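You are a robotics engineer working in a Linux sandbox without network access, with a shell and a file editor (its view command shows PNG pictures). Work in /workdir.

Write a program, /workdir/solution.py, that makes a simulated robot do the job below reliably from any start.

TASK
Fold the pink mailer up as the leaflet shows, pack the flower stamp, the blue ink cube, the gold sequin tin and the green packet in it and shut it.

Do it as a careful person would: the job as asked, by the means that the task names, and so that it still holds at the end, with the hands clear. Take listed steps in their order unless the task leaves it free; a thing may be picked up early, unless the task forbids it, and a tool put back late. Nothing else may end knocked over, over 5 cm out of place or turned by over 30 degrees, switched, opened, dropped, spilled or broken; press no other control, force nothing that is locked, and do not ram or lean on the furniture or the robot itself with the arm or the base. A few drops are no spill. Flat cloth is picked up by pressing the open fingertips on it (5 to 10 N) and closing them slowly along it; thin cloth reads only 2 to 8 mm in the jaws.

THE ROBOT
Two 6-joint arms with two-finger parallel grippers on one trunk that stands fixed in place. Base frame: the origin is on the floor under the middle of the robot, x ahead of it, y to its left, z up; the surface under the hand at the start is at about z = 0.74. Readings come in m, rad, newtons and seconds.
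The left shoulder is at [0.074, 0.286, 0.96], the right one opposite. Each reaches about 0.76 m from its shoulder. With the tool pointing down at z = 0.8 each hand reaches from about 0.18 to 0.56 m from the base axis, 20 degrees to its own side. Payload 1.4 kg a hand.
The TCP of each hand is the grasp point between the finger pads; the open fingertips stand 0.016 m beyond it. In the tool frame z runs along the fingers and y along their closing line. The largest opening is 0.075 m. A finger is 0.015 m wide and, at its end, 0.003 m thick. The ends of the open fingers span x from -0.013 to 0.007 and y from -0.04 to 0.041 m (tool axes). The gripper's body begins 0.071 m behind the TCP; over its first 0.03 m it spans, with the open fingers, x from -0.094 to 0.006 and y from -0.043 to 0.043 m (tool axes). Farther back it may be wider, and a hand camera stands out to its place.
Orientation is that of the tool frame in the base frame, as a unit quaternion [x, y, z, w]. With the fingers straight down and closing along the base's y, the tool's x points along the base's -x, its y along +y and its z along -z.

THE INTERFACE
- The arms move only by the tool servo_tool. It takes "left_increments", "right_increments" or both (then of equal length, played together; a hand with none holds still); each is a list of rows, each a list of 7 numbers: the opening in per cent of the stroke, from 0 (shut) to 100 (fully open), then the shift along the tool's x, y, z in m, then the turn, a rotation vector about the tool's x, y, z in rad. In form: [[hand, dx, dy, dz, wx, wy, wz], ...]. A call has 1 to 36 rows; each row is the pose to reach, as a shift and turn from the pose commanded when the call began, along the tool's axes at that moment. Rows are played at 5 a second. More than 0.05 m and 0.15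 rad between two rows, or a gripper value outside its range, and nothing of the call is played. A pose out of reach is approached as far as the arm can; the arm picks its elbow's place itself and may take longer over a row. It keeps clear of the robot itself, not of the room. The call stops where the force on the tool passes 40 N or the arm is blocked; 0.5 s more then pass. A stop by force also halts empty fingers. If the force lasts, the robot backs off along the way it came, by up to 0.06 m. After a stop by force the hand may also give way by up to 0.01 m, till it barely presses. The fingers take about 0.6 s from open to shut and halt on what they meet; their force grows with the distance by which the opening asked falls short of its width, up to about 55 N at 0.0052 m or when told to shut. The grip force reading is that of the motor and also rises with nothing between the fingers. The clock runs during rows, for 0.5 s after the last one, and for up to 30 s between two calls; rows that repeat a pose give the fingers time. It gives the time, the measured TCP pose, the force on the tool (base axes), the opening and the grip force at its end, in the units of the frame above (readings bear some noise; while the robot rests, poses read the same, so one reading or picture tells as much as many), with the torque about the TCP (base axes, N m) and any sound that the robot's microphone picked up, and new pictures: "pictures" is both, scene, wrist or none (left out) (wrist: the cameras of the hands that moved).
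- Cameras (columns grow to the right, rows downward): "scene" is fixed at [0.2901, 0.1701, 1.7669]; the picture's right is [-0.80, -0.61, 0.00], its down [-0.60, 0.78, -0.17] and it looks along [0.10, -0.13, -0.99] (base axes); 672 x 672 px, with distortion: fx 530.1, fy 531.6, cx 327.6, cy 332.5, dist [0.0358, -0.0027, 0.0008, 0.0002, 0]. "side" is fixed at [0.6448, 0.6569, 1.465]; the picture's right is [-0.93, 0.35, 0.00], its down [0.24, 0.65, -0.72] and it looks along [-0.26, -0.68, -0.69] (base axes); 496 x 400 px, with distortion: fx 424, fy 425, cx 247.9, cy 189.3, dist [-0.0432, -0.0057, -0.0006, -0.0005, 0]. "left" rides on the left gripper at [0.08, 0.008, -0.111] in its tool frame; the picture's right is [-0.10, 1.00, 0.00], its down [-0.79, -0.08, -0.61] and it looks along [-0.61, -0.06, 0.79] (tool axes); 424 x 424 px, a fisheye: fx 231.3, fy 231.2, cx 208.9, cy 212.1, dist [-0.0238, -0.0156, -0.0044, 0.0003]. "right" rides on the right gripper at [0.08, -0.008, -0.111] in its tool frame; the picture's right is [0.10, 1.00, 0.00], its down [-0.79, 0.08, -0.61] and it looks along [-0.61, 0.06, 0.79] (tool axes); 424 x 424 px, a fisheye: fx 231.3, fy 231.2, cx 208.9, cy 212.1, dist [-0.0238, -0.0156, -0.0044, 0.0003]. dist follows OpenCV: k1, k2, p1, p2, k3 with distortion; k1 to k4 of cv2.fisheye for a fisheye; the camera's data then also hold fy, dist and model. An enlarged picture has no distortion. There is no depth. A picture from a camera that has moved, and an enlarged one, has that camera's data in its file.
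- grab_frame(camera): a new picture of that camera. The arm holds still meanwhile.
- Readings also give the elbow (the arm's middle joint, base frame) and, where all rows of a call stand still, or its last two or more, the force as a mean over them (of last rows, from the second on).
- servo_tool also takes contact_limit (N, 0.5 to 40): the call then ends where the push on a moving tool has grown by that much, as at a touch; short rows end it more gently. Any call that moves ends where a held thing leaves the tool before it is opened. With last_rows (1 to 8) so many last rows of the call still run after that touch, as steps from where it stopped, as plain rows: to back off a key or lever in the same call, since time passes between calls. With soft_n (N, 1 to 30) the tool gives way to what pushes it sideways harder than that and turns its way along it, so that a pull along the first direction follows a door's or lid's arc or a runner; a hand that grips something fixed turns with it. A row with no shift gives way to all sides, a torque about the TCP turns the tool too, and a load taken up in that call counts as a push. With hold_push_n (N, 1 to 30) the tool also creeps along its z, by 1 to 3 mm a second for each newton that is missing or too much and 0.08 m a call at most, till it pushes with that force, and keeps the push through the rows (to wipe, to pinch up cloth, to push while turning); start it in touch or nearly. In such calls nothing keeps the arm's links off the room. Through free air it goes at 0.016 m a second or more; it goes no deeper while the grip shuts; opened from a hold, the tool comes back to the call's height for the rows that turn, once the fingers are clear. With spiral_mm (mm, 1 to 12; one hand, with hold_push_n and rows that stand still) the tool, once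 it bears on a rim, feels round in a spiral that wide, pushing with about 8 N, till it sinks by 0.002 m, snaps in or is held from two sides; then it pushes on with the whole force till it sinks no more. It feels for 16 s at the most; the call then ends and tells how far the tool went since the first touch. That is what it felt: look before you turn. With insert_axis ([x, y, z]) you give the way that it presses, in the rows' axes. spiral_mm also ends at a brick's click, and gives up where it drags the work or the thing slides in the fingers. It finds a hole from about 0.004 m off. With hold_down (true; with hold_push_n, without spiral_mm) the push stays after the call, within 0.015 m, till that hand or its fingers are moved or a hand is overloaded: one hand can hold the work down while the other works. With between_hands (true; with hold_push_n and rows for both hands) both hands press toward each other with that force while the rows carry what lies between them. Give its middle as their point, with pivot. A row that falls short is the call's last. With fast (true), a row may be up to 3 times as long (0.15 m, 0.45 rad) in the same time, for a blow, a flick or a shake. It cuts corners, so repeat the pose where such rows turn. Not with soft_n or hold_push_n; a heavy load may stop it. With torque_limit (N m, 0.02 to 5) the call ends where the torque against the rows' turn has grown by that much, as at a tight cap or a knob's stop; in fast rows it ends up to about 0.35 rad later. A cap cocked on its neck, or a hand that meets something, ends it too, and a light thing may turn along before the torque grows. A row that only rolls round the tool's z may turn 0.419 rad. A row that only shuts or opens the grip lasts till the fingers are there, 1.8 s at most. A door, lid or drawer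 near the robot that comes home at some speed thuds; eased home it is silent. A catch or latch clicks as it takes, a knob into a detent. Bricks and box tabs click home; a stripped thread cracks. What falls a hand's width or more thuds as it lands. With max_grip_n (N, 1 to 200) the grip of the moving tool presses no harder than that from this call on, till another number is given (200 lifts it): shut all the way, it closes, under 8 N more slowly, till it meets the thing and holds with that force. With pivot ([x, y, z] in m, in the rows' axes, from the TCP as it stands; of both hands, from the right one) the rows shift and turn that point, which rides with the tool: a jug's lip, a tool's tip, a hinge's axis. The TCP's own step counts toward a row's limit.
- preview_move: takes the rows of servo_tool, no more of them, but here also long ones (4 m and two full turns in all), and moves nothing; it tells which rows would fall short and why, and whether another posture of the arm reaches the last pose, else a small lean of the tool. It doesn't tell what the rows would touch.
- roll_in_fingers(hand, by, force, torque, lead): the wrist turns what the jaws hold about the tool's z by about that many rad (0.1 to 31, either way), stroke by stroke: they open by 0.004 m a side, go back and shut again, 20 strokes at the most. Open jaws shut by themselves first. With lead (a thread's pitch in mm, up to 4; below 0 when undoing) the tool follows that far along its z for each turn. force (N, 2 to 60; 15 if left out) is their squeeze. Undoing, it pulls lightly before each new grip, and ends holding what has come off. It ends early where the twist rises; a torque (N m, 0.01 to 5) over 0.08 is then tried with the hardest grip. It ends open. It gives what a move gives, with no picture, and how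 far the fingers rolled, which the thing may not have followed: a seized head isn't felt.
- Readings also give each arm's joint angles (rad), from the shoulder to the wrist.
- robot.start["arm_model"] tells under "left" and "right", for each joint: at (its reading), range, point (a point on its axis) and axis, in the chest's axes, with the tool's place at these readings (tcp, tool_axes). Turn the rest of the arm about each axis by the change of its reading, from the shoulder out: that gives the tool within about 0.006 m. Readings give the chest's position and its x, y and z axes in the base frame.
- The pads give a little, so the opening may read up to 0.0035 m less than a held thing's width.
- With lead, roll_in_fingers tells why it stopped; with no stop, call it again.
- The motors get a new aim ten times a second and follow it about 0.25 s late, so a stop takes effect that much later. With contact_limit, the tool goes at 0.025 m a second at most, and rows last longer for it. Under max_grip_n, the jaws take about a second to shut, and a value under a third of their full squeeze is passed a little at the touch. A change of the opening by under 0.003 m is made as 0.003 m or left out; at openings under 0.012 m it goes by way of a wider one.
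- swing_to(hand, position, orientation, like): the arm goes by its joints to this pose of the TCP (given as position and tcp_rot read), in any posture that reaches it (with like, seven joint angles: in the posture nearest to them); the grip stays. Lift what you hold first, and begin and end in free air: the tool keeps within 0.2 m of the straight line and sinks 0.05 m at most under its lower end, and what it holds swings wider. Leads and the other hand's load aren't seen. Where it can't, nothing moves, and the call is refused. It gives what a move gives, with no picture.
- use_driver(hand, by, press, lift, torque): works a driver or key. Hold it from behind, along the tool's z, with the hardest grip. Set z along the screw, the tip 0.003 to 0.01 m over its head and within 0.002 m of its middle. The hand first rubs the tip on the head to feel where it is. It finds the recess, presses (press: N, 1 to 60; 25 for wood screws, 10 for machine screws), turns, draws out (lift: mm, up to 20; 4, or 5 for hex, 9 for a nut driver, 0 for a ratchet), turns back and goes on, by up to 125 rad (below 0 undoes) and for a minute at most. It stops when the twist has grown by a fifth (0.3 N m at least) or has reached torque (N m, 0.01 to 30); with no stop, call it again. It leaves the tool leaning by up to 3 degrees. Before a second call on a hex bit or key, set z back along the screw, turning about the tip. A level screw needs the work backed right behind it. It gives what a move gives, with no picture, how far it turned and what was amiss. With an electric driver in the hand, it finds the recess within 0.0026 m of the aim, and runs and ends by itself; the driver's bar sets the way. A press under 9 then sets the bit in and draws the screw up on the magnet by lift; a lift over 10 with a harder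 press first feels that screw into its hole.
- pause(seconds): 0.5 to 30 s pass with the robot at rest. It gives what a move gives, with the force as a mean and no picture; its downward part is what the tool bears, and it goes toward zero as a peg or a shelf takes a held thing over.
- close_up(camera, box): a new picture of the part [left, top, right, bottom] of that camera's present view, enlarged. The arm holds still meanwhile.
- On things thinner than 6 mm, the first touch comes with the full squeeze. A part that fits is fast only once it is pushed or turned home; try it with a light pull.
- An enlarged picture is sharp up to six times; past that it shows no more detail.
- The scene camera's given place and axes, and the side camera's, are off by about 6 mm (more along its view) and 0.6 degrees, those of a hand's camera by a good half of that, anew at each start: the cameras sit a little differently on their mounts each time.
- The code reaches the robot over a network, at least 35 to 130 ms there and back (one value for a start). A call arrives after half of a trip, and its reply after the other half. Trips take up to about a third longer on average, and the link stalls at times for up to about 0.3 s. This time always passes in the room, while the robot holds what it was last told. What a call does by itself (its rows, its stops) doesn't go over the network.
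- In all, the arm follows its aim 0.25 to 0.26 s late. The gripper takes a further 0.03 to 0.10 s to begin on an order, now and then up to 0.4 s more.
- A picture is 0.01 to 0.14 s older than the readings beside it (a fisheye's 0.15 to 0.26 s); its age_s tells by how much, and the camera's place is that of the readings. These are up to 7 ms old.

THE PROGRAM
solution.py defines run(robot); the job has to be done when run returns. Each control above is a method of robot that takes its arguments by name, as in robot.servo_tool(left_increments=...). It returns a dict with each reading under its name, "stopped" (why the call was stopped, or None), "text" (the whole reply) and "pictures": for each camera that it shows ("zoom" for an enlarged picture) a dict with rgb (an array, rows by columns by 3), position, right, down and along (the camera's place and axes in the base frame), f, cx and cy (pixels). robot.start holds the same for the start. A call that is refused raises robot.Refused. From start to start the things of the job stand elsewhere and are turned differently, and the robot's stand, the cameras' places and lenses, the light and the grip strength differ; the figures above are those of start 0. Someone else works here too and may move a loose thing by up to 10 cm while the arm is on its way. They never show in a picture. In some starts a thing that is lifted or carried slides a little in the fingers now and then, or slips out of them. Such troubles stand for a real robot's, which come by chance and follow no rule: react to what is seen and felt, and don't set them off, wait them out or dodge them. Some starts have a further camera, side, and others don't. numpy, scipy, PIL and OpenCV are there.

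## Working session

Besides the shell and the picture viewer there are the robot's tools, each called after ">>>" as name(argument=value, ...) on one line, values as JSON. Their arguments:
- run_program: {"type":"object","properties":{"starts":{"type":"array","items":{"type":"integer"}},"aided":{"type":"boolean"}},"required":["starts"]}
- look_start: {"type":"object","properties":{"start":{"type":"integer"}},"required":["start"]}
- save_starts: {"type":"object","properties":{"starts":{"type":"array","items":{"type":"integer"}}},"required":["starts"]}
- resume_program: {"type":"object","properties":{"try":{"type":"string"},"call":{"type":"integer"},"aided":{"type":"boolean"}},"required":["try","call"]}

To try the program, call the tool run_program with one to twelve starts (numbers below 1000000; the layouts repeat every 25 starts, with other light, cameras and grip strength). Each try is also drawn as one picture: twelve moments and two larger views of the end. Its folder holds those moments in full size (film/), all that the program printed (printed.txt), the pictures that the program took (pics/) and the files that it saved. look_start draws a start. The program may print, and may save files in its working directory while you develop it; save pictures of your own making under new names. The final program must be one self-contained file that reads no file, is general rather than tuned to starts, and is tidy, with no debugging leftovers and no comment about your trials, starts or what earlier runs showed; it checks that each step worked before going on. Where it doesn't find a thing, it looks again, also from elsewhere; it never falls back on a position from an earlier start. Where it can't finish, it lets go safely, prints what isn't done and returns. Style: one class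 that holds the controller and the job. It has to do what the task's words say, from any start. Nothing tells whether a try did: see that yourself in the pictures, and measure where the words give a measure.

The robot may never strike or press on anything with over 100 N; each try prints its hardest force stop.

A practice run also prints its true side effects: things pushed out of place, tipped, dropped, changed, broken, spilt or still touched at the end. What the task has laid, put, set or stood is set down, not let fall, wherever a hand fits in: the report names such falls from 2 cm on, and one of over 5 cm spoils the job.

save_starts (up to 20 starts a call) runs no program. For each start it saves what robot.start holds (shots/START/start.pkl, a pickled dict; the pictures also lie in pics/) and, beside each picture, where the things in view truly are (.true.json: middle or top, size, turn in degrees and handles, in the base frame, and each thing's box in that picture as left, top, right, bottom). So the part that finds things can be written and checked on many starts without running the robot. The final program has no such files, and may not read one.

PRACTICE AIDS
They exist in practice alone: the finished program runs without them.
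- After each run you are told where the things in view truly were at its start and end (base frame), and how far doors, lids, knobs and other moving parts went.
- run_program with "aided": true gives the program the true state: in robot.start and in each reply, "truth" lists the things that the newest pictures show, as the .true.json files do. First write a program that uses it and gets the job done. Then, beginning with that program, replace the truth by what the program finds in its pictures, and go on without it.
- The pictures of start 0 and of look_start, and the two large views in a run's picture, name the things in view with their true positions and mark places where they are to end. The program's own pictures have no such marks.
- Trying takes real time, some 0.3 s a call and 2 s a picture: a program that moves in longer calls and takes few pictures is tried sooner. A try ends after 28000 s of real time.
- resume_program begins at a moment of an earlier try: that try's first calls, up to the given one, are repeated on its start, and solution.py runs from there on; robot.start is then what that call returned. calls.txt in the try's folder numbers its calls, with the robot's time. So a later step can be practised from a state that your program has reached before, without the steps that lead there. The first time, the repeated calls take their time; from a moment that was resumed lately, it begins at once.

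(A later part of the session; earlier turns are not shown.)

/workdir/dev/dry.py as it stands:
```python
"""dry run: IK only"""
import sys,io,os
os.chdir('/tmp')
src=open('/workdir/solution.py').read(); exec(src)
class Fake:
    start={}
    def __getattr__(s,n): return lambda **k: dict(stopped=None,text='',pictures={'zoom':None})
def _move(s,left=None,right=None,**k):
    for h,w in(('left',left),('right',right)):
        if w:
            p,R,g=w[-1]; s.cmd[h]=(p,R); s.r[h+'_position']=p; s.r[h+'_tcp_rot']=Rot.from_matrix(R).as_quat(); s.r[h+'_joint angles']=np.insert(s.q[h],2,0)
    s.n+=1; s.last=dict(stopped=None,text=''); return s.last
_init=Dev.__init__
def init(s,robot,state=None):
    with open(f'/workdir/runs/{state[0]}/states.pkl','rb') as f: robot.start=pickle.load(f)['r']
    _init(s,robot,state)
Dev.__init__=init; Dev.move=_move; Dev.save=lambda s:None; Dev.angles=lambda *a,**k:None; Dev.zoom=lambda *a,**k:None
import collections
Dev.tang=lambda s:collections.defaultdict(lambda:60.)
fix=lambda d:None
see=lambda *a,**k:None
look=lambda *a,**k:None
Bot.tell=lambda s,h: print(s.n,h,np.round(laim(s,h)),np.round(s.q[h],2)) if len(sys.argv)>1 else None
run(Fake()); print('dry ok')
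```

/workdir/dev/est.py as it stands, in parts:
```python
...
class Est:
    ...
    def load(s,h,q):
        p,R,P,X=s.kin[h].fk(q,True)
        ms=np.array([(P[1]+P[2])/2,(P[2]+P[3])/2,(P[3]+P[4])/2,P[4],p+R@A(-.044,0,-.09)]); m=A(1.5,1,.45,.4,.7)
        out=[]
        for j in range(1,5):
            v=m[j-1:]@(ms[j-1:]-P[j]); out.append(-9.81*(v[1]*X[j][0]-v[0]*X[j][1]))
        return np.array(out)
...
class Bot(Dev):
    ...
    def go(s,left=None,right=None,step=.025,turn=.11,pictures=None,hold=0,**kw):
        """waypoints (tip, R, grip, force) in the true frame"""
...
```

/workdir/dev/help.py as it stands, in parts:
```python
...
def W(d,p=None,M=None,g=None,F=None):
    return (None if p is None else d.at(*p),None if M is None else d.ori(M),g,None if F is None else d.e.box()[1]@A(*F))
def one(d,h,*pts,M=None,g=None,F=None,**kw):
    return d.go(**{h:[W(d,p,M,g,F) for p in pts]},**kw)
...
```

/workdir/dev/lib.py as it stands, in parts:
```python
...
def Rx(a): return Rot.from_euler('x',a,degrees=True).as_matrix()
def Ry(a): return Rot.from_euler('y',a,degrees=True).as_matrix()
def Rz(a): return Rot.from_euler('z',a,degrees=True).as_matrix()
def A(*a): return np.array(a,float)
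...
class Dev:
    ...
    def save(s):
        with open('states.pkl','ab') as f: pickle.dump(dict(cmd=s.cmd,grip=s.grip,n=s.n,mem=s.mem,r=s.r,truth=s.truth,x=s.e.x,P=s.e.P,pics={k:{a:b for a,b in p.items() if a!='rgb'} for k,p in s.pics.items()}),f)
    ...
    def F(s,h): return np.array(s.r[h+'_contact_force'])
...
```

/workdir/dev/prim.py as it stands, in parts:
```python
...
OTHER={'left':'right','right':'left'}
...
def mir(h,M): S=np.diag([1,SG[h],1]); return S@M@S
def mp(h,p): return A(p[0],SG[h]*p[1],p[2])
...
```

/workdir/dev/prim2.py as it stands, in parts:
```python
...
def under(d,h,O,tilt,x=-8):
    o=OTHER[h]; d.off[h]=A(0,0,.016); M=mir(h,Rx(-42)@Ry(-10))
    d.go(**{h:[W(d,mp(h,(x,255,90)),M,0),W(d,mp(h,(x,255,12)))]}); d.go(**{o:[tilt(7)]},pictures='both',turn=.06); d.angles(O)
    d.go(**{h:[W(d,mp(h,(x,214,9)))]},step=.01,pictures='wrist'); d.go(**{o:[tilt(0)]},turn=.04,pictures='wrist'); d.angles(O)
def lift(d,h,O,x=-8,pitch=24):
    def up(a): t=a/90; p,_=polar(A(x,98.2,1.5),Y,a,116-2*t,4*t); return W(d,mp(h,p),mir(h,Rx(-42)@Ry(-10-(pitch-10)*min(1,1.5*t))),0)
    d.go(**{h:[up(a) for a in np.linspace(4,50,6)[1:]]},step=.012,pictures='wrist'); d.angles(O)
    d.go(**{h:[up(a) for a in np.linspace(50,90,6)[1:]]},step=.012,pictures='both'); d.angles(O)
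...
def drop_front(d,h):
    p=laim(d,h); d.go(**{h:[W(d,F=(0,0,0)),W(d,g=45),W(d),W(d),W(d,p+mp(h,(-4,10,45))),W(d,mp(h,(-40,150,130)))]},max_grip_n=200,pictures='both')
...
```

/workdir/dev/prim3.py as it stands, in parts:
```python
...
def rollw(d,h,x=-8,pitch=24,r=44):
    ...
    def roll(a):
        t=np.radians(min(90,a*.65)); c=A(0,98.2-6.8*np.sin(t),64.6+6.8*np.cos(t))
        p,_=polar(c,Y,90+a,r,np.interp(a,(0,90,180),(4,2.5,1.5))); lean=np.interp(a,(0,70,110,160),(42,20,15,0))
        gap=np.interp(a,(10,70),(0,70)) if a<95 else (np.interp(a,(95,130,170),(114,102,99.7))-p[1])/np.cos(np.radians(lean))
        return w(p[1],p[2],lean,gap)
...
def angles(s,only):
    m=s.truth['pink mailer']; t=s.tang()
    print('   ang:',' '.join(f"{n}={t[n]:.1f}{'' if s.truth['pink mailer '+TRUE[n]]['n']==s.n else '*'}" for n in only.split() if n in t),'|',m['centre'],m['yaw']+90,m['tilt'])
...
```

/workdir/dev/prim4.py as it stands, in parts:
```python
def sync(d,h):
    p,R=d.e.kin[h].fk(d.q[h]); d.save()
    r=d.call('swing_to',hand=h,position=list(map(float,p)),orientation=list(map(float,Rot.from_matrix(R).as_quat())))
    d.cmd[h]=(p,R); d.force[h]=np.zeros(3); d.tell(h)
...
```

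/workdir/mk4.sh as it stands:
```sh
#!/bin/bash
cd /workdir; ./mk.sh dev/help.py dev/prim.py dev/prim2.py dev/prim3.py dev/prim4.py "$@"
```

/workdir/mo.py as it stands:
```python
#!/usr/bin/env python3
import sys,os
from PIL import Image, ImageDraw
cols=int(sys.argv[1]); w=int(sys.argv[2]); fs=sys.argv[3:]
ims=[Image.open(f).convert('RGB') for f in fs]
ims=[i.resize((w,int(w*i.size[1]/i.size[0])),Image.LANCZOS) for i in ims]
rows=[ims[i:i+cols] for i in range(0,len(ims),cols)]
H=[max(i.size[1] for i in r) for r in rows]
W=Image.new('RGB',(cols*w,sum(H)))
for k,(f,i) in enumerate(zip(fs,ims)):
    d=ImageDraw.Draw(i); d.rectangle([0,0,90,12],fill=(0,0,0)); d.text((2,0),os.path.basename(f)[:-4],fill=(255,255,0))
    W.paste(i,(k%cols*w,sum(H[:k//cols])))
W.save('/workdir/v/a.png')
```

>>> resume_program(try="070_start12", call=75, aided=true)

```text
start 12: the program ran to its end; ended at 316 s after 67 calls; force stops 0; side effects: swap box front is still touched; picture: runs/071_start12/film.png
truly, at the start (base frame, m): pink mailer middle [0.445, 0.045, 0.741], turned -89.0 degrees; flower stamp middle [0.395, -0.292, 0.757], turned -95.0 degrees; pink mailer inside top [0.449, 0.045, 0.743], turned -89.0 degrees; blue ink cube middle [0.467, -0.305, 0.757], turned -109.0 degrees; gold sequin tin middle [0.54, -0.319, 0.757], turned -101.0 degrees; green packet middle [0.611, -0.332, 0.757], turned -97.0 degrees; pink mailer front wall middle [0.353, 0.043, 0.741], turned to 0.0 degrees (shut 90.0, open 0.0); pink mailer right front ear middle [0.357, -0.08, 0.741], turned to -0.0 degrees (shut 90.0, open 0.0); pink mailer left front ear middle [0.351, 0.165, 0.741], turned to -0.0 degrees (shut 90.0, open 0.0); pink mailer right outer wall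 middle [0.449, -0.085, 0.741], turned to 0.0 degrees (shut 90.0, open 0.0); pink mailer left outer wall middle [0.442, 0.175, 0.741], turned to 0.0 degrees (shut 90.0, open 0.0); swap goods board middle [0.503, -0.312, 0.744], turned -101.0 degrees; pink mailer right inner wall middle [0.45, -0.154, 0.741], turned to 0.0 degrees (shut 90.0, open 0.0); pink mailer right wall top middle [0.449, -0.12, 0.741], turned to 0.0 degrees (shut 90.0, open 0.0); pink mailer left wall top middle [0.441, 0.21, 0.741], turned to 0.0 degrees (shut 90.0, open 0.0); pink mailer left inner wall middle [0.441, 0.244, 0.741], turned to 0.0 degrees (shut 90.0, open 0.0)
truly, at the end (base frame, m): pink mailer middle [0.408, 0.12, 0.741], turned -84.0 degrees; flower stamp middle [0.395, -0.292, 0.757], turned -95.0 degrees; pink mailer inside top [0.412, 0.12, 0.743], turned -84.0 degrees; blue ink cube middle [0.467, -0.305, 0.757], turned -109.0 degrees; gold sequin tin middle [0.54, -0.319, 0.757], turned -101.0 degrees; green packet middle [0.611, -0.332, 0.757], turned -97.0 degrees; pink mailer left front ear middle [0.363, 0.212, 0.772], turned to 86.8 degrees (shut 90.0, open 0.0); pink mailer right wall top middle [0.418, 0.025, 0.806], turned to 69.3 degrees (shut 90.0, open 0.0); pink mailer front wall middle [0.346, 0.113, 0.773], turned to 89.8 degrees (shut 90.0, open 0.0); pink mailer right inner wall middle [0.418, 0.029, 0.776], turned to 109.5 degrees (shut 90.0, open 0.0); pink mailer right outer wall middle [0.419, 0.022, 0.773], turned to 89.9 degrees (shut 90.0, open 0.0); pink mailer right front ear middle [0.384, 0.021, 0.772], turned to 89.6 degrees (shut 90.0, open 0.0); pink mailer right back ear middle [0.454, 0.029, 0.774], turned to 89.6 degrees (shut 90.0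, open 0.0); pink mailer left outer wall middle [0.393, 0.249, 0.742], turned to 0.7 degrees (shut 90.0, open 0.0); pink mailer left back ear middle [0.433, 0.219, 0.774], turned to 88.3 degrees (shut 90.0, open 0.0); pink mailer right lid wing middle [0.512, 0.02, 0.859], turned to -0.3 degrees (shut 90.0, open 0.0)
truly, parts that move: pink mailer front wall turns from 90 (shut) to 0 (open) degrees: 0 at the start, 0 to 158.2 on the way, 89.8 at the end; pink mailer right front ear turns from 90 (shut) to 0 (open) degrees: -0 at the start, -69.1 to 159.2 on the way, 89.6 at the end; pink mailer left front ear turns from 90 (shut) to 0 (open) degrees: -0 at the start, -69.1 to 159.7 on the way, 86.8 at the end; pink mailer right outer wall turns from 90 (shut) to 0 (open) degrees: 0 at the start, -4.8 to 90.5 on the way, 89.9 at the end; pink mailer left outer wall turns from 90 (shut) to 0 (open) degrees: 0 at the start, 0 to 5.3 on the way, 0.7 at the end; pink mailer right inner wall turns from 90 (shut) to 0 (open) degrees: 0 at the start, 0 to 109.5 on the way, 109.5 at the end; pink mailer right wall top turns from 90 (shut) to 0 (open) degrees: 0 at the start, -0.3 to 98.3 on the way, 69.3 at the end; pink mailer left wall top turns from 90 (shut) to 0 (open) degrees: 0 at the start, 0 to 0.1 on the way, 0 at the end
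=84.3* fearR=93.2 bearR=88.4 bearL=88.3 outerR=82.9 topR=7.0 innerR=6.2 | [0.409, 0.119, 0.742] 6.0 0
#131 t=300.6 r tip=[ -5.7 -80.8  96.4] err=[2.3 3.4 2. ] rot=1.0 F=[-1.  -1.3  2.9] gap=40.6
   ang: front=90.0 back=84.3* fearR=93.2 bearR=91.1 bearL=88.3 outerR=90.5 topR=30.6 innerR=13.7 | [0.409, 0.119, 0.741] 7.0 0
#132 t=302.3 r tip=[ -4.9 -76.3  67.4] err=[3.1 5.9 3.4] rot=1.8 F=[-0.1  0.4  2.1] gap=70.0
   ang: front=90.0 back=84.3* fearR=93.2 bearR=89.9 bearL=88.3 outerR=90.3 topR=67.7 innerR=12.3 | [0.409, 0.119, 0.741] 7.0 0
#133 t=303.7 r tip=[ -5.  -75.4  50.2] err=[3.  4.3 0.8] rot=1.5 F=[-1.7 -1.1  1.9] gap=64.4
   ang: front=90.0 back=84.3 fearR=93.2 bearR=89.3 bearL=88.3 outerR=88.3 topR=90.5 innerR=11.9 | [0.409, 0.119, 0.741] 7.0 0
#134 t=304.9 r tip=[ -4.2 -74.9  37.4] err=[3.8 4.3 2.4] rot=1.5 F=[-2.  -0.8  3.3] gap=46.5
   ang: front=90.0 back=85.9 fearR=93.2 bearR=89.5 bearL=88.3 outerR=89.6 topR=98.3 innerR=26.9 | [0.409, 0.119, 0.741] 7.0 0
#135 t=306.6 r tip=[ -4.  -80.7  28.1] err=[4.  3.6 1.5] rot=1.2 F=[-0.5 -0.7  2. ] gap=33.0
   ang: front=90.0 back=86.0 fearR=93.0 bearR=89.5 bearL=88.3 outerR=89.6 topR=98.3 innerR=49.9 | [0.409, 0.119, 0.741] 7.0 0
#136 t=308.4 r tip=[ -4.2 -85.5  25.5] err=[3.8 3.7 3. ] rot=1.3 F=[-0.2 -1.4  6.7] gap=22.4
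   ang: front=89.9 back=86.0 fearR=91.8 bearR=89.6 bearL=88.3 outerR=90.0 topR=93.5 innerR=68.0 | [0.409, 0.12, 0.741] 7.0 0
STOPPED stopped in row 4 (right hand): the held thing left the tool; the commanded pose is now the
#138 t=310.7 r tip=[ -4.6 -89.3  26.8] err=[3.4 5.5 2.8] rot=1.5 F=[1.1 0.5 3.1] gap=14.3
   ang: front=89.8 back=86.0 fearR=90.9 bearR=89.5 bearL=88.3 outerR=89.6 topR=73.0 innerR=99.4 | [0.408, 0.12, 0.742] 7.0 0
10.4
STOPPED stopped in row 4 (right hand): the held thing left the tool; the commanded pose is now the
#140 t=313.0 r tip=[ -6.3 -92.5  25.4] err=[1.7 2.3 1.5] rot=0.8 F=[ 0.8  2.1 -0. ] gap=11.5
   ang: front=89.8 back=85.9 fearR=89.6 bearR=89.6 bearL=88.3 outerR=89.9 topR=69.4 innerR=108.9 | [0.408, 0.12, 0.741] 6.0 0
0.2
#141 t=314.4 r tip=[ -7.1 -92.   25.1] err=[1.  2.8 1.2] rot=0.8 F=[1.7 0.8 1.4] gap=9.8
   ang: front=89.8 back=85.9 fearR=89.6 bearR=89.6 bearL=88.3 outerR=89.9 topR=69.3 innerR=109.5 | [0.408, 0.12, 0.741] 6.0 0
9.2
#142 t=316.4 r tip=[ -9.3 -94.6  97. ] err=[-1.3  0.2 -3. ] rot=0.1 F=[-0.9  0.5 -0.1] gap=29.7
   ang: front=89.8 back=86.0* fearR=89.6 bearR=89.6 bearL=88.3 outerR=89.9 topR=69.3 innerR=109.5 | [0.408, 0.12, 0.741] 6.0 0
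```

```bash
cd /workdir; cut -c1-165 runs/071_start12/printed.txt | sed -n 1,100p; python3 - <<'E'
import pickle
f=open('/workdir/runs/071_start12/states.pkl','rb')
while True:
    try: t=pickle.load(f)
    except EOFError: break
    if t['n']>=136: print(t['n'],[k for k in t['r'] if 'sound' in k or 'hear' in k],[l for l in t['r']['text'].split('\n') if not l.startswith(('left','right','chest','t:'))])
E
ls runs/071_start12/pics | tail -20
```

```text
#76 t=159.7 r tip=[   0.2 -211.4   90.5] err=[ 0.2  0.7 -2.5] rot=0.5 F=[-0.2 -0.5 -0.3] gap=75.0
#77 t=162.2 l tip=[-61.8 148.7 136.6] err=[-1.8 -1.3 -3.4] rot=0.1 F=[ 1.2 -0.   1.1] gap=30.2
#77 t=162.2 r tip=[  10.8 -101.9  107.9] err=[ 0.8 -1.9 -2.1] rot=0.3 F=[-0.4 -0.3  0. ] gap=7.3
   look [(452, 355), (422, 363), (451, 303)] [0.408  0.1174 0.74  ] 4.95
   posture right 0
#78 t=164.1 r tip=[ 17.  -41.9  10.9] err=[ 1.   0.1 -0.1] rot=0.2 F=[-0.9  0.2  0.7] gap=7.3
#79 t=165.6 r tip=[ 15.1 -42.9   0.5] err=[-0.9 -0.8 -2.5] rot=0.6 F=[-0.3 -3.2 16.8] gap=7.3
#80 t=166.4 r tip=[ 13.3 -44.2  -1.3] err=[-2.7 -2.2 -4.3] rot=1.0 F=[ 0.  -2.3 21.5] gap=7.3
#81 t=168.6 l tip=[-130.    46.2   19.3] err=[-1.8 -1.8 -2.7] rot=0.2 F=[0.  0.3 1.1] gap=30.2
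#82 t=169.8 l tip=[-115.4   46.9   20. ] err=[-3.1 -1.2 -2. ] rot=0.2 F=[-1.2 -1.1  0.2] gap=30.2
#83 t=173.3 l tip=[-20.2  48.3  36.8] err=[-0.4  0.3 -2.1] rot=0.4 F=[-3.5  2.3  7.5] gap=30.2
   ang: front=139.6 back=88.6 lid=-19.4* fearL=-9.1 fearR=-9.1 | [0.408, 0.117, 0.741] 5.0 0
#84 t=174.3 l tip=[-18.7  41.9  34.3] err=[-1.7 -6.2 -0.9] rot=1.8 F=[-5.7  0.1  8.2] gap=30.2
   ang: front=142.7 back=88.6 lid=-19.4 fearL=-16.9 fearR=-16.9 | [0.408, 0.117, 0.741] 5.0 0
#85 t=175.3 l tip=[-17.2  41.6  31.2] err=[-2.2 -6.4 -0.8] rot=1.8 F=[-4.   1.2 11.1] gap=30.2
   ang: front=146.2 back=88.6 lid=-19.4 fearL=-25.7 fearR=-25.7 | [0.408, 0.117, 0.741] 5.0 0
#86 t=176.3 l tip=[-15.7  41.6  28.8] err=[-2.5 -6.5  0.1] rot=1.8 F=[-3.8  2.7 13.7] gap=30.2
   ang: front=149.3 back=88.6 lid=-19.4 fearL=-36.3 fearR=-36.3 | [0.408, 0.117, 0.741] 5.0 0
#87 t=177.3 l tip=[-14.   41.1  25. ] err=[-2.3 -6.9 -0.2] rot=1.6 F=[-4.5  2.  10.5] gap=30.2
   ang: front=153.9 back=88.6 lid=-19.4 fearL=-54.0 fearR=-54.0 | [0.408, 0.117, 0.741] 5.0 0
#88 t=178.2 l tip=[-12.3  41.3  21.7] err=[-1.9 -6.7 -0. ] rot=1.6 F=[-1.7  1.2  8.1] gap=30.0
   ang: front=158.0 back=88.6 lid=-19.4* fearL=-67.6 fearR=-67.6 | [0.408, 0.117, 0.741] 5.0 0
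#90 t=188.8 l tip=[-113.8   47.9   71.8] err=[-0.2 -0.1 -2. ] rot=0.2 F=[ 0.9 -0.2 -0.7] gap=30.2
   ang: front=88.0 back=88.6 lid=-19.4 fearL=-38.4 fearR=-38.4 | [0.408, 0.117, 0.741] 5.0 0
#91 t=191.0 r tip=[ 15.4 -41.2  91.1] err=[-0.6  0.8 -1.9] rot=0.5 F=[ 2.4  0.4 -0.2] gap=7.3
#92 t=193.0 l tip=[-59.8 188.7 124.1] err=[ 0.2 -1.3 -5.9] rot=0.1 F=[-0.3  0.6 -0.1] gap=30.2
#92 t=193.0 r tip=[ -41.1 -120.4  106.8] err=[-1.1 -0.4 -3.2] rot=0.6 F=[-0.1  0.5  0.4] gap=7.3
   ang: front=88.0 back=88.9* lid=-19.4* fearL=-38.4 fearR=-38.4 | [0.408, 0.118, 0.741] 5.0 0
   look [(517, 372), (448, 374), (497, 342)] [0.4084 0.1187 0.74  ] 4.78
#93 t=195.2 r tip=[-65.  -54.7  30.5] err=[-2.4  0.3 -1.5] rot=0.1 F=[-1.7 -1.3  0.6] gap=40.0
#94 t=197.9 r tip=[-64.  -54.9  28.9] err=[-1.4  0.1 -3.1] rot=0.2 F=[-0.2 -0.6  0.2] gap=2.5
#95 t=198.7 r tip=[-64.8 -56.3  27.4] err=[-2.2 -1.3 -4.6] rot=0.3 F=[2.4 1.  5.2] gap=2.5
   ang: front=88.1 back=88.1 lid=-19.4* fearL=-38.4 bearL=-32.0* fearR=-38.4 bearR=-32.0 | [0.407, 0.118, 0.742] 5.0 0
#96 t=200.9 l tip=[-112.1  120.6   27.3] err=[-1.6 -2.5 -2.9] rot=0.4 F=[ 0.4 -0.6 -0.1] gap=0.0
#97 t=203.5 l tip=[-21.8  97.6  31. ] err=[-3.3 -1.2 -2. ] rot=0.8 F=[-1.5  1.6  0.2] gap=0.0
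   ang: front=88.0 back=87.7* lid=-19.4* fearL=98.8 bearL=-32.0 fearR=-38.4 bearR=-32.0* | [0.409, 0.117, 0.741] 4.0 0
#98 t=205.3 l tip=[-39.4  60.2  28.1] err=[-4.8 -0.4 -4.4] rot=1.2 F=[ 1.3  0.1 -0.3] gap=0.0
   ang: front=87.9 back=87.8 lid=-19.4* fearL=159.7 bearL=-32.0 fearR=-38.4 bearR=-32.0* | [0.409, 0.117, 0.742] 4.0 0
#100 t=213.2 l tip=[-22.6 138.  103.5] err=[ 0.  -0.6 -4.4] rot=0.3 F=[-0.4 -0.8 -1.2] gap=0.0
   ang: front=87.9 back=87.7* lid=-19.4* fearL=93.5 bearL=-32.0 fearR=-38.4 bearR=-32.0* | [0.409, 0.117, 0.741] 4.0 0
#101 t=218.0 l tip=[111.  121.6  26.2] err=[-1.  -0.  -3.9] rot=0.3 F=[ 3.1  0.9 -1.1] gap=0.0
#102 t=221.8 l tip=[20.7 98.5 31.1] err=[ 1.9 -2.3 -2.1] rot=0.4 F=[-1.1  1.1 -1.1] gap=0.0
   ang: front=88.2 back=91.9 lid=-19.4* fearL=93.5 bearL=89.3 fearR=-38.4 bearR=-32.0* | [0.407, 0.117, 0.741] 5.0 0
#103 t=223.8 l tip=[43.3 59.6 36.9] err=[ 2.2 -1.1 -0.5] rot=0.8 F=[ 0.4  0.2 -0.8] gap=0.0
   ang: front=88.2 back=79.8 lid=-20.3 fearL=93.5 bearL=151.3 fearR=-38.4 bearR=-32.0* | [0.408, 0.117, 0.742] 5.0 0
#105 t=232.6 l tip=[ 22.9 138.8 105. ] err=[-0.5 -1.7 -3. ] rot=0.6 F=[ 0.  -0.6 -0.8] gap=0.0
   ang: front=88.2 back=80.1* lid=-20.3* fearL=86.8 bearL=88.4 fearR=-38.3 bearR=-32.0* | [0.407, 0.117, 0.742] 5.0 0
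#106 t=237.4 l tip=[-61.4  54.9  31. ] err=[ 1.2 -0.1 -1. ] rot=0.2 F=[-1.2  0.3  0.5] gap=40.9
#107 t=240.2 l tip=[-60.2  55.8  30.4] err=[ 1.3  0.8 -1.6] rot=0.9 F=[-1.8 -0.9 -0.6] gap=2.5
#108 t=240.9 l tip=[-61.2  55.9  29.7] err=[ 0.3  0.9 -2.3] rot=0.9 F=[-0.3  0.  10.1] gap=2.5
   ang: front=88.9 back=80.0 lid=-20.3* fearL=86.8 bearL=88.4 fearR=-38.3 bearR=-32.0* | [0.408, 0.117, 0.742] 4.0 0
#109 t=244.0 r tip=[ -38.5 -151.   128.6] err=[ 1.5 -1.  -1.4] rot=0.2 F=[-0.2  0.7 -1.1] gap=33.3
   ang: front=89.6 back=80.0 lid=-20.3* fearL=86.8 bearL=88.4 fearR=-38.3 bearR=-32.0* | [0.408, 0.117, 0.742] 5.0 0
#110 t=246.4 r tip=[-111.7 -121.5   27.9] err=[-1.3  1.6 -2.4] rot=0.2 F=[ 0.2 -0.3  0.3] gap=0.0
#111 t=249.0 r tip=[-20.5 -96.2  32.2] err=[-2.   2.6 -0.9] rot=0.5 F=[-1.6 -1.9  0.4] gap=0.0
   ang: front=89.6 back=80.1* lid=-20.3* fearL=86.8 bearL=88.4 fearR=98.0 bearR=-30.7 | [0.41, 0.119, 0.741] 6.0 0
#112 t=250.8 r tip=[-38.8 -59.2  28.7] err=[-4.1  1.4 -3.8] rot=0.7 F=[1.8 0.2 0.5] gap=0.0
   ang: front=89.5 back=80.0 lid=-20.3* fearL=86.8 bearL=88.4 fearR=159.0 bearR=-30.7 | [0.41, 0.119, 0.742] 6.0 0
#114 t=258.8 r tip=[ -25.3 -139.5  104.5] err=[-2.7 -0.9 -3.4] rot=0.4 F=[0.7 0.8 0.5] gap=0.0
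   ang: front=89.6 back=80.1* lid=-20.3* fearL=86.8 bearL=88.4 fearR=93.2 bearR=-30.7* | [0.41, 0.118, 0.741] 6.0 0
#115 t=263.4 r tip=[ 116.2 -123.    23.2] err=[ 0.7 -1.4 -1.8] rot=0.8 F=[ 0.9 -0.6  0.6] gap=0.0
#116 t=267.2 r tip=[  23.9 -100.8   36.8] err=[ 0.6  0.  -1.8] rot=0.4 F=[ 1.3 -0.4 -1.1] gap=0.0
   ang: front=89.8 back=84.2* lid=-20.3* fearL=86.8 bearL=88.3 fearR=93.2 bearR=83.8 | [0.409, 0.118, 0.742] 6.0 0
#117 t=269.2 r tip=[ 48.8 -58.6  41.1] err=[2.7 2.1 1.3] rot=0.8 F=[-2.  -1.5  0.7] gap=0.0
   ang: front=89.8 back=67.6 lid=-20.3* fearL=86.8 bearL=88.3 fearR=93.2 bearR=145.9 | [0.409, 0.118, 0.741] 6.0 0
#119 t=277.9 r tip=[  29.1 -140.1  110.5] err=[ 1.2  0.4 -2.3] rot=0.4 F=[-0.1  0.6 -1.2] gap=0.0
   ang: front=89.8 back=68.7* lid=-20.3* fearL=86.8 bearL=88.3 fearR=93.2 bearR=85.1 | [0.409, 0.118, 0.742] 6.0 0
#120 t=280.2 r tip=[ 100.5 -176.9   33.1] err=[ 1.2  1.1 -2.1] rot=0.3 F=[-3.   0.   1.2] gap=0.0
#121 t=282.3 r tip=[102.4 -77.8  34.2] err=[ 3.   0.2 -1. ] rot=0.3 F=[-1.6 -2.7  1.6] gap=0.0
   ang: front=89.7 back=69.7 lid=-21.4 fearL=86.8 bearL=88.3 fearR=93.2* bearR=85.1 | [0.41, 0.119, 0.741] 6.0 0
#122 t=284.1 r tip=[ 61.6 -78.5  35.5] err=[ 1.  -0.5 -4.1] rot=0.2 F=[ 3.8 -2.3  0.9] gap=0.0
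   ang: front=90.1 back=92.2 lid=-21.4* fearL=86.8 bearL=88.3 fearR=93.2 bearR=85.1 | [0.408, 0.118, 0.742] 5.0 0
#123 t=285.7 r tip=[  84.4 -178.    37.4] err=[ 1.2  0.  -3.6] rot=0.5 F=[-0.9  0.5 -1.2] gap=0.0
   ang: front=89.8 back=84.8* lid=-21.4* fearL=86.8 bearL=88.3 fearR=93.2* bearR=85.1 | [0.409, 0.119, 0.742] 6.0 0
#124 t=288.3 r tip=[  -7.4 -254.     8.9] err=[ 0.6  1.  -3.1] rot=0.2 F=[-0.7  0.1  0. ] gap=0.0
#125 t=289.5 l tip=[-60.5  57.5  34. ] err=[ 1.  -1.7 -3. ] rot=0.3 F=[-0.9  0.5  1.2] gap=2.5
   ang: front=89.9 back=84.6 fearR=93.2 bearR=85.1* bearL=88.3 outerR=0.0 topR=-0.2 innerR=0.2 | [0.409, 0.119, 0.751] 6.0 5
#126 t=291.1 r tip=[  -7.6 -213.6    5.9] err=[ 0.5  0.3 -3.1] rot=0.2 F=[-1.1  0.1  0.8] gap=0.0
#127 t=292.6 l tip=[-62.2  53.6  30.2] err=[-0.7 -1.4 -1.8] rot=0.6 F=[-1.4  4.1  2.2] gap=2.5
   ang: front=89.9 back=84.8* fearR=93.2 bearR=85.1 bearL=88.3 outerR=7.4 topR=4.0 innerR=3.5 | [0.409, 0.12, 0.742] 6.0 0
#128 t=293.6 l tip=[-62.9  54.2  29.4] err=[-1.4 -0.8 -2.6] rot=0.4 F=[-0.8  4.1 10.2] gap=2.5
#129 t=296.2 r tip=[  -7.  -175.6   84.1] err=[ 1.  -1.8 -4. ] rot=0.6 F=[ 1.2 -1.5  0.3] gap=0.0
   ang: front=90.0 back=84.8* fearR=93.2 bearR=85.1 bearL=88.3 outerR=40.9 topR=8.7 innerR=7.9 | [0.409, 0.119, 0.742] 6.0 0
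#130 t=298.8 r tip=[  -7.5 -103.6  112. ] err=[ 0.5 -1.4 -3.5] rot=0.3 F=[-0.4 -1.9 -0.5] gap=0.0
   ang: front=90.1 back=84.3* fearR=93.2 bearR=88.4 bearL=88.3 outerR=82.9 topR=7.0 innerR=6.2 | [0.409, 0.119, 0.742] 6.0 0
#131 t=300.6 r tip=[ -5.7 -80.8  96.4] err=[2.3 3.4 2. ] rot=1.0 F=[-1.  -1.3  2.9] gap=40.6
   ang: front=90.0 back=84.3* fearR=93.2 bearR=91.1 bearL=88.3 outerR=90.5 topR=30.6 innerR=13.7 | [0.409, 0.119, 0.741] 7.0 0
#132 t=302.3 r tip=[ -4.9 -76.3  67.4] err=[3.1 5.9 3.4] rot=1.8 F=[-0.1  0.4  2.1] gap=70.0
   ang: front=90.0 back=84.3* fearR=93.2 bearR=89.9 bearL=88.3 outerR=90.3 topR=67.7 innerR=12.3 | [0.409, 0.119, 0.741] 7.0 0
#133 t=303.7 r tip=[ -5.  -75.4  50.2] err=[3.  4.3 0.8] rot=1.5 F=[-1.7 -1.1  1.9] gap=64.4
   ang: front=90.0 back=84.3 fearR=93.2 bearR=89.3 bearL=88.3 outerR=88.3 topR=90.5 innerR=11.9 | [0.409, 0.119, 0.741] 7.0 0
#134 t=304.9 r tip=[ -4.2 -74.9  37.4] err=[3.8 4.3 2.4] rot=1.5 F=[-2.  -0.8  3.3] gap=46.5
   ang: front=90.0 back=85.9 fearR=93.2 bearR=89.5 bearL=88.3 outerR=89.6 topR=98.3 innerR=26.9 | [0.409, 0.119, 0.741] 7.0 0
#135 t=306.6 r tip=[ -4.  -80.7  28.1] err=[4.  3.6 1.5] rot=1.2 F=[-0.5 -0.7  2. ] gap=33.0
   ang: front=90.0 back=86.0 fearR=93.0 bearR=89.5 bearL=88.3 outerR=89.6 topR=98.3 innerR=49.9 | [0.409, 0.119, 0.741] 7.0 0
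#136 t=308.4 r tip=[ -4.2 -85.5  25.5] err=[3.8 3.7 3. ] rot=1.3 F=[-0.2 -1.4  6.7] gap=22.4
   ang: front=89.9 back=86.0 fearR=91.8 bearR=89.6 bearL=88.3 outerR=90.0 topR=93.5 innerR=68.0 | [0.409, 0.12, 0.741] 7.0 0
STOPPED stopped in row 4 (right hand): the held thing left the tool; the commanded pose is now the
#138 t=310.7 r tip=[ -4.6 -89.3  26.8] err=[3.4 5.5 2.8] rot=1.5 F=[1.1 0.5 3.1] gap=14.3
   ang: front=89.8 back=86.0 fearR=90.9 bearR=89.5 bearL=88.3 outerR=89.6 topR=73.0 innerR=99.4 | [0.408, 0.12, 0.742] 7.0 0
136 [] []
138 [] []
140 [] []
141 [] []
142 [] []
169_scene.json
169_scene.png
170_right.json
170_right.png
170_scene.json
170_scene.png
171_left.json
171_left.png
171_right.json
171_right.png
171_scene.json
171_scene.png
172_right.json
172_right.png
172_scene.json
172_scene.png
173_right.json
173_right.png
173_scene.json
173_scene.png
```

```bash
cd /workdir; python3 mo.py 3 520 runs/071_start12/pics/170_right.png runs/071_start12/pics/172_right.png runs/071_start12/pics/173_right.png runs/071_start12/pics/173_scene.png runs/071_start12/pics/171_left.png; grep -i -n "click\|sound" runs/071_start12/calls.txt runs/071_start12/printed.txt | head
```

```text
(no output)
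```

View /workdir/v/a.png

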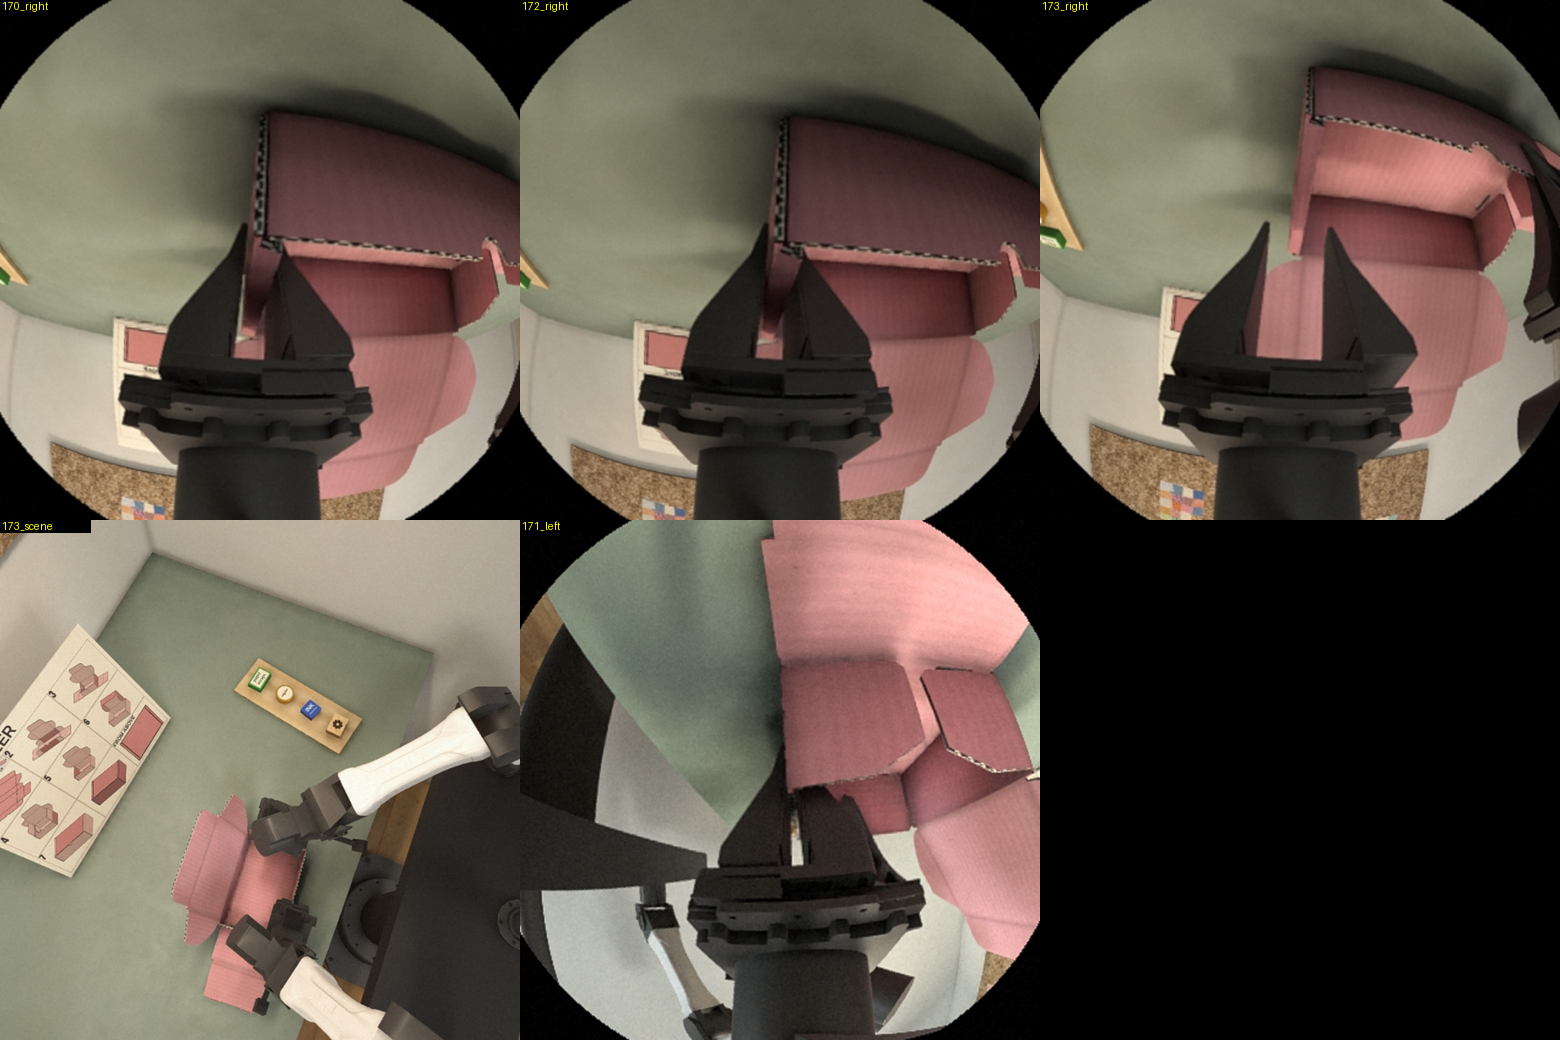

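```bash
cd /workdir; cat >> dev/prim4.py <<'E'
_call=Dev.call
def call(s,name,**kw):
    r=_call(s,name,**kw)
    for l in r.get('text','').split('\n'):
        if any(w in l.lower() for w in('sound','click','thud','heard','micro')): print('   >>',s.n,l[:200],{k:v for k,v in r.items() if 'sound' in k or 'hear' in k})
    return r
Dev.call=call
def grab_side(d,h,O,x=-8,z=30,pitch=24):
    d.off[h]=A(0,0,.016); M=mir(h,Ry(-pitch))
    def w(a=0,F=0,gap=0,up=0):
        T=Rx(-a); e=A(0,98.2,0); return W(d,mp(h,e+T@(A(x,94.8,z+up)-e)),mir(h,T)@M,gap/.75,(0,0,-F))
    d.go(**{h:[w(gap=32,up=65),w(gap=32)]}); d.go(**{h:[w(gap=14),w()]},hold=3,max_grip_n=30); d.go(**{h:[w(0,4)]},pictures='wrist'); d.angles(O)
    return w
def side(d,h,O,tilt):
    o=OTHER[h]; under(d,h,O,tilt); d.go(**{o:[tilt(0,5)]}); lift(d,h,O); w,roll=rollw(d,h)
    for lo,hi in((0,45),(45,85),(85,105),(105,130),(130,150),(150,165)):
        d.go(**{h:[roll(a) for a in np.linspace(lo,hi,4)[1:]]},step=.008,pictures='wrist'); d.angles(O)
    for g_ in(16,12,9):
        d.go(**{h:[w(94.8-g_/2,24,0,g_)]},hold=3,pictures='both'); d.angles(O); print(d.r[h+'_grasp_force'])
    d.go(**{h:[w(94.8-15,24,0,30),w(94.8-15,24,0,30),w(94.8-15,100,0,30)]},pictures='both'); d.angles(O)
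def press_top(d,h,O,N=15):
    d.off[h]=A(0,0,.016); M=mir(h,Ry(-12)@Rz(-90))
    one(d,h,mp(h,(0,94,90)),mp(h,(0,94,76)),M=M,g=0)
    for z in(70,68,66,64,62,60,58):
        one(d,h,mp(h,(0,94,z)),hold=1,pictures='wrist'); d.angles(O)
        if d.F(h)[2]>N: break
    one(d,h,mp(h,(0,94,100)),pictures='both'); d.angles(O)
E
cat > dev/e52.py <<'E'
def run(robot):
    d=Bot(robot,('071_start12',142)); O='front back outerR topR innerR'
    sync(d,'right'); fix(d); press_top(d,'right',O)
    tilt=grab_side(d,'right',O); drop_front(d,'left'); sync(d,'left'); fix(d)
    O='front back fearL bearL outerL topL innerL topR innerR'
    side(d,'left',O,tilt); sync(d,'left'); press_top(d,'left',O)
    d.save()
E
./mk4.sh dev/e52.py; python3 dev/dry.py
```

```text
0.1
0.1
0.1
dry ok
```

>>> resume_program(try="071_start12", call=142, aided=true)

```text
start 12: the program ran to its end; ended at 386 s after 45 calls; force stops 0; side effects: swap box right side is still touched; swap box right inner is still touched; picture: runs/072_start12/film.png
truly, at the start (base frame, m): pink mailer middle [0.445, 0.045, 0.741], turned -89.0 degrees; flower stamp middle [0.395, -0.292, 0.757], turned -95.0 degrees; pink mailer inside top [0.449, 0.045, 0.743], turned -89.0 degrees; blue ink cube middle [0.467, -0.305, 0.757], turned -109.0 degrees; gold sequin tin middle [0.54, -0.319, 0.757], turned -101.0 degrees; green packet middle [0.611, -0.332, 0.757], turned -97.0 degrees; pink mailer front wall middle [0.353, 0.043, 0.741], turned to 0.0 degrees (shut 90.0, open 0.0); pink mailer right front ear middle [0.357, -0.08, 0.741], turned to -0.0 degrees (shut 90.0, open 0.0); pink mailer left front ear middle [0.351, 0.165, 0.741], turned to -0.0 degrees (shut 90.0, open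 0.0); pink mailer right outer wall middle [0.449, -0.085, 0.741], turned to 0.0 degrees (shut 90.0, open 0.0); pink mailer left outer wall middle [0.442, 0.175, 0.741], turned to 0.0 degrees (shut 90.0, open 0.0); swap goods board middle [0.503, -0.312, 0.744], turned -101.0 degrees; pink mailer right inner wall middle [0.45, -0.154, 0.741], turned to 0.0 degrees (shut 90.0, open 0.0); pink mailer right wall top middle [0.449, -0.12, 0.741], turned to 0.0 degrees (shut 90.0, open 0.0); pink mailer left wall top middle [0.441, 0.21, 0.741], turned to 0.0 degrees (shut 90.0, open 0.0); pink mailer left inner wall middle [0.441, 0.244, 0.741], turned to 0.0 degrees (shut 90.0, open 0.0)
truly, at the end (base frame, m): pink mailer middle [0.406, 0.117, 0.741], turned -84.0 degrees; flower stamp middle [0.395, -0.292, 0.757], turned -95.0 degrees; pink mailer inside top [0.41, 0.117, 0.743], turned -84.0 degrees; blue ink cube middle [0.467, -0.305, 0.757], turned -109.0 degrees; gold sequin tin middle [0.54, -0.319, 0.757], turned -101.0 degrees; green packet middle [0.611, -0.332, 0.757], turned -97.0 degrees; pink mailer right inner wall middle [0.416, 0.026, 0.776], turned to 109.8 degrees (shut 90.0, open 0.0); pink mailer right outer wall middle [0.417, 0.019, 0.773], turned to 90.3 degrees (shut 90.0, open 0.0); pink mailer right front ear middle [0.383, 0.019, 0.772], turned to 89.8 degrees (shut 90.0, open 0.0); pink mailer right wall top middle [0.416, 0.023, 0.806], turned to 70.3 degrees (shut 90.0, open 0.0); pink mailer left inner wall middle [0.394, 0.223, 0.804], turned to 62.3 degrees (shut 90.0, open 0.0); pink mailer left wall top middle [0.391, 0.254, 0.793], turned to 52.9 degrees (shut 90.0, open 0.0); pink mailer left back ear middle [0.431, 0.216,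 0.773], turned to 87.7 degrees (shut 90.0, open 0.0); pink mailer left front ear middle [0.362, 0.208, 0.772], turned to 89.2 degrees (shut 90.0, open 0.0); pink mailer left lid wing middle [0.484, 0.236, 0.86], turned to 2.6 degrees (shut 90.0, open 0.0); pink mailer left outer wall middle [0.393, 0.235, 0.766], turned to 50.2 degrees (shut 90.0, open 0.0)
truly, parts that move: pink mailer front wall turns from 90 (shut) to 0 (open) degrees: 0 at the start, 0 to 158.2 on the way, 90.2 at the end; pink mailer right front ear turns from 90 (shut) to 0 (open) degrees: -0 at the start, -69.1 to 159.2 on the way, 89.8 at the end; pink mailer left front ear turns from 90 (shut) to 0 (open) degrees: -0 at the start, -69.1 to 159.7 on the way, 89.2 at the end; pink mailer right outer wall turns from 90 (shut) to 0 (open) degrees: 0 at the start, -0.1 to 90.5 on the way, 90.3 at the end; pink mailer left outer wall turns from 90 (shut) to 0 (open) degrees: 0 at the start, 0 to 90.4 on the way, 50.2 at the end; pink mailer right inner wall turns from 90 (shut) to 0 (open) degrees: 0 at the start, 0 to 110.5 on the way, 109.8 at the end; pink mailer right wall top turns from 90 (shut) to 0 (open) degrees: 0 at the start, -0.3 to 98.3 on the way, 70.3 at the end; pink mailer left wall top turns from 90 (shut) to 0 (open) degrees: 0 at the start, 0 to 97.8 on the way, 52.9 at the end
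71.2 l tip=[-6.3 92.3 25.1] err=[ 1.8 -2.5  1.1] rot=0.7 F=[-0.4  0.2  2. ] gap=9.2
   ang: front=90.0* back=86.0* fearL=89.6 bearL=89.6 outerL=90.0 topL=70.7 innerL=109.4 topR=70.2 innerR=109.9 | [0.406, 0.116, 0.741] 6.0 0
7.3
#177 t=373.2 l tip=[-8.2 94.1 98.6] err=[-0.2 -0.7 -1.4] rot=0.5 F=[-0.   0.7  0.1] gap=30.2
   ang: front=90.0* back=86.0* fearL=89.2 bearL=88.2 outerL=51.2 topL=52.8 innerL=62.2 topR=70.3 innerR=109.8 | [0.406, 0.117, 0.741] 6.0 0
#178 t=374.0 l tip=[-8.7 94.3 99.6] err=[-0.7 -0.5 -0.4] rot=0.3 F=[-0.2  0.  -1.2] gap=30.2
#179 t=377.8 l tip=[-0.4 93.9 77.6] err=[-0.4 -0.1  1.6] rot=0.4 F=[-0.2 -0.1  0.7] gap=0.0
#180 t=378.8 l tip=[-0.3 93.3 72. ] err=[-0.2 -0.8  1.9] rot=0.3 F=[0.3 0.6 0.6] gap=0.0
   ang: front=90.0* back=86.0* fearL=89.2 bearL=88.2 outerL=51.2 topL=52.8 innerL=62.2 topR=70.3 innerR=109.8 | [0.406, 0.117, 0.741] 6.0 0
#181 t=379.8 l tip=[-0.9 93.7 70. ] err=[-0.9 -0.3  2. ] rot=0.3 F=[ 0.4 -0.7  1.3] gap=0.0
   ang: front=90.0* back=86.0* fearL=89.2 bearL=88.2 outerL=51.1 topL=52.9 innerL=62.5 topR=70.3 innerR=109.8 | [0.406, 0.117, 0.741] 6.0 0
#182 t=380.8 l tip=[-0.4 94.3 67.8] err=[-0.4  0.3  1.8] rot=0.4 F=[-0.4 -0.6  1.4] gap=0.0
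   ang: front=90.0* back=86.0* fearL=89.2 bearL=88.2 outerL=50.8 topL=54.2 innerL=63.9 topR=70.3 innerR=109.8 | [0.406, 0.117, 0.741] 6.0 0
#183 t=381.8 l tip=[-0.6 94.5 66.3] err=[-0.6  0.5  2.3] rot=0.4 F=[-1.2  0.   2.7] gap=0.0
   ang: front=90.0* back=86.0* fearL=89.2 bearL=88.2 outerL=50.6 topL=54.6 innerL=64.5 topR=70.3 innerR=109.8 | [0.406, 0.117, 0.741] 6.0 0
#184 t=382.7 l tip=[-0.4 95.2 65.7] err=[-0.4  1.2  3.7] rot=0.6 F=[-2.3  0.1  7.9] gap=0.0
   ang: front=90.0* back=86.0* fearL=89.2 bearL=88.0 outerL=50.5 topL=54.6 innerL=64.6 topR=70.3 innerR=109.8 | [0.406, 0.117, 0.741] 6.0 0
#185 t=383.7 l tip=[-0.5 95.5 65.3] err=[-0.5  1.5  5.3] rot=0.9 F=[-2.8 -1.3 11. ] gap=0.0
   ang: front=90.0* back=86.5* fearL=89.2 bearL=87.7 outerL=50.2 topL=54.6 innerL=64.8 topR=70.3 innerR=109.8 | [0.406, 0.117, 0.741] 6.0 0
#186 t=384.7 l tip=[-0.5 95.5 65.2] err=[-0.5  1.5  7.2] rot=0.9 F=[-2.9 -0.9 11.1] gap=0.0
   ang: front=90.0* back=86.5* fearL=89.2 bearL=87.7 outerL=50.2 topL=54.6 innerL=64.9 topR=70.3 innerR=109.8 | [0.406, 0.117, 0.741] 6.0 0
#187 t=385.7 l tip=[  2.3  94.5 101.1] err=[2.3 0.5 1.2] rot=0.6 F=[ 0.6 -0.3 -0.6] gap=0.0
   ang: front=90.0* back=86.5* fearL=89.2 bearL=87.7 outerL=50.2 topL=52.9 innerL=62.3 topR=70.3 innerR=109.8 | [0.406, 0.117, 0.741] 6.0 0
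```

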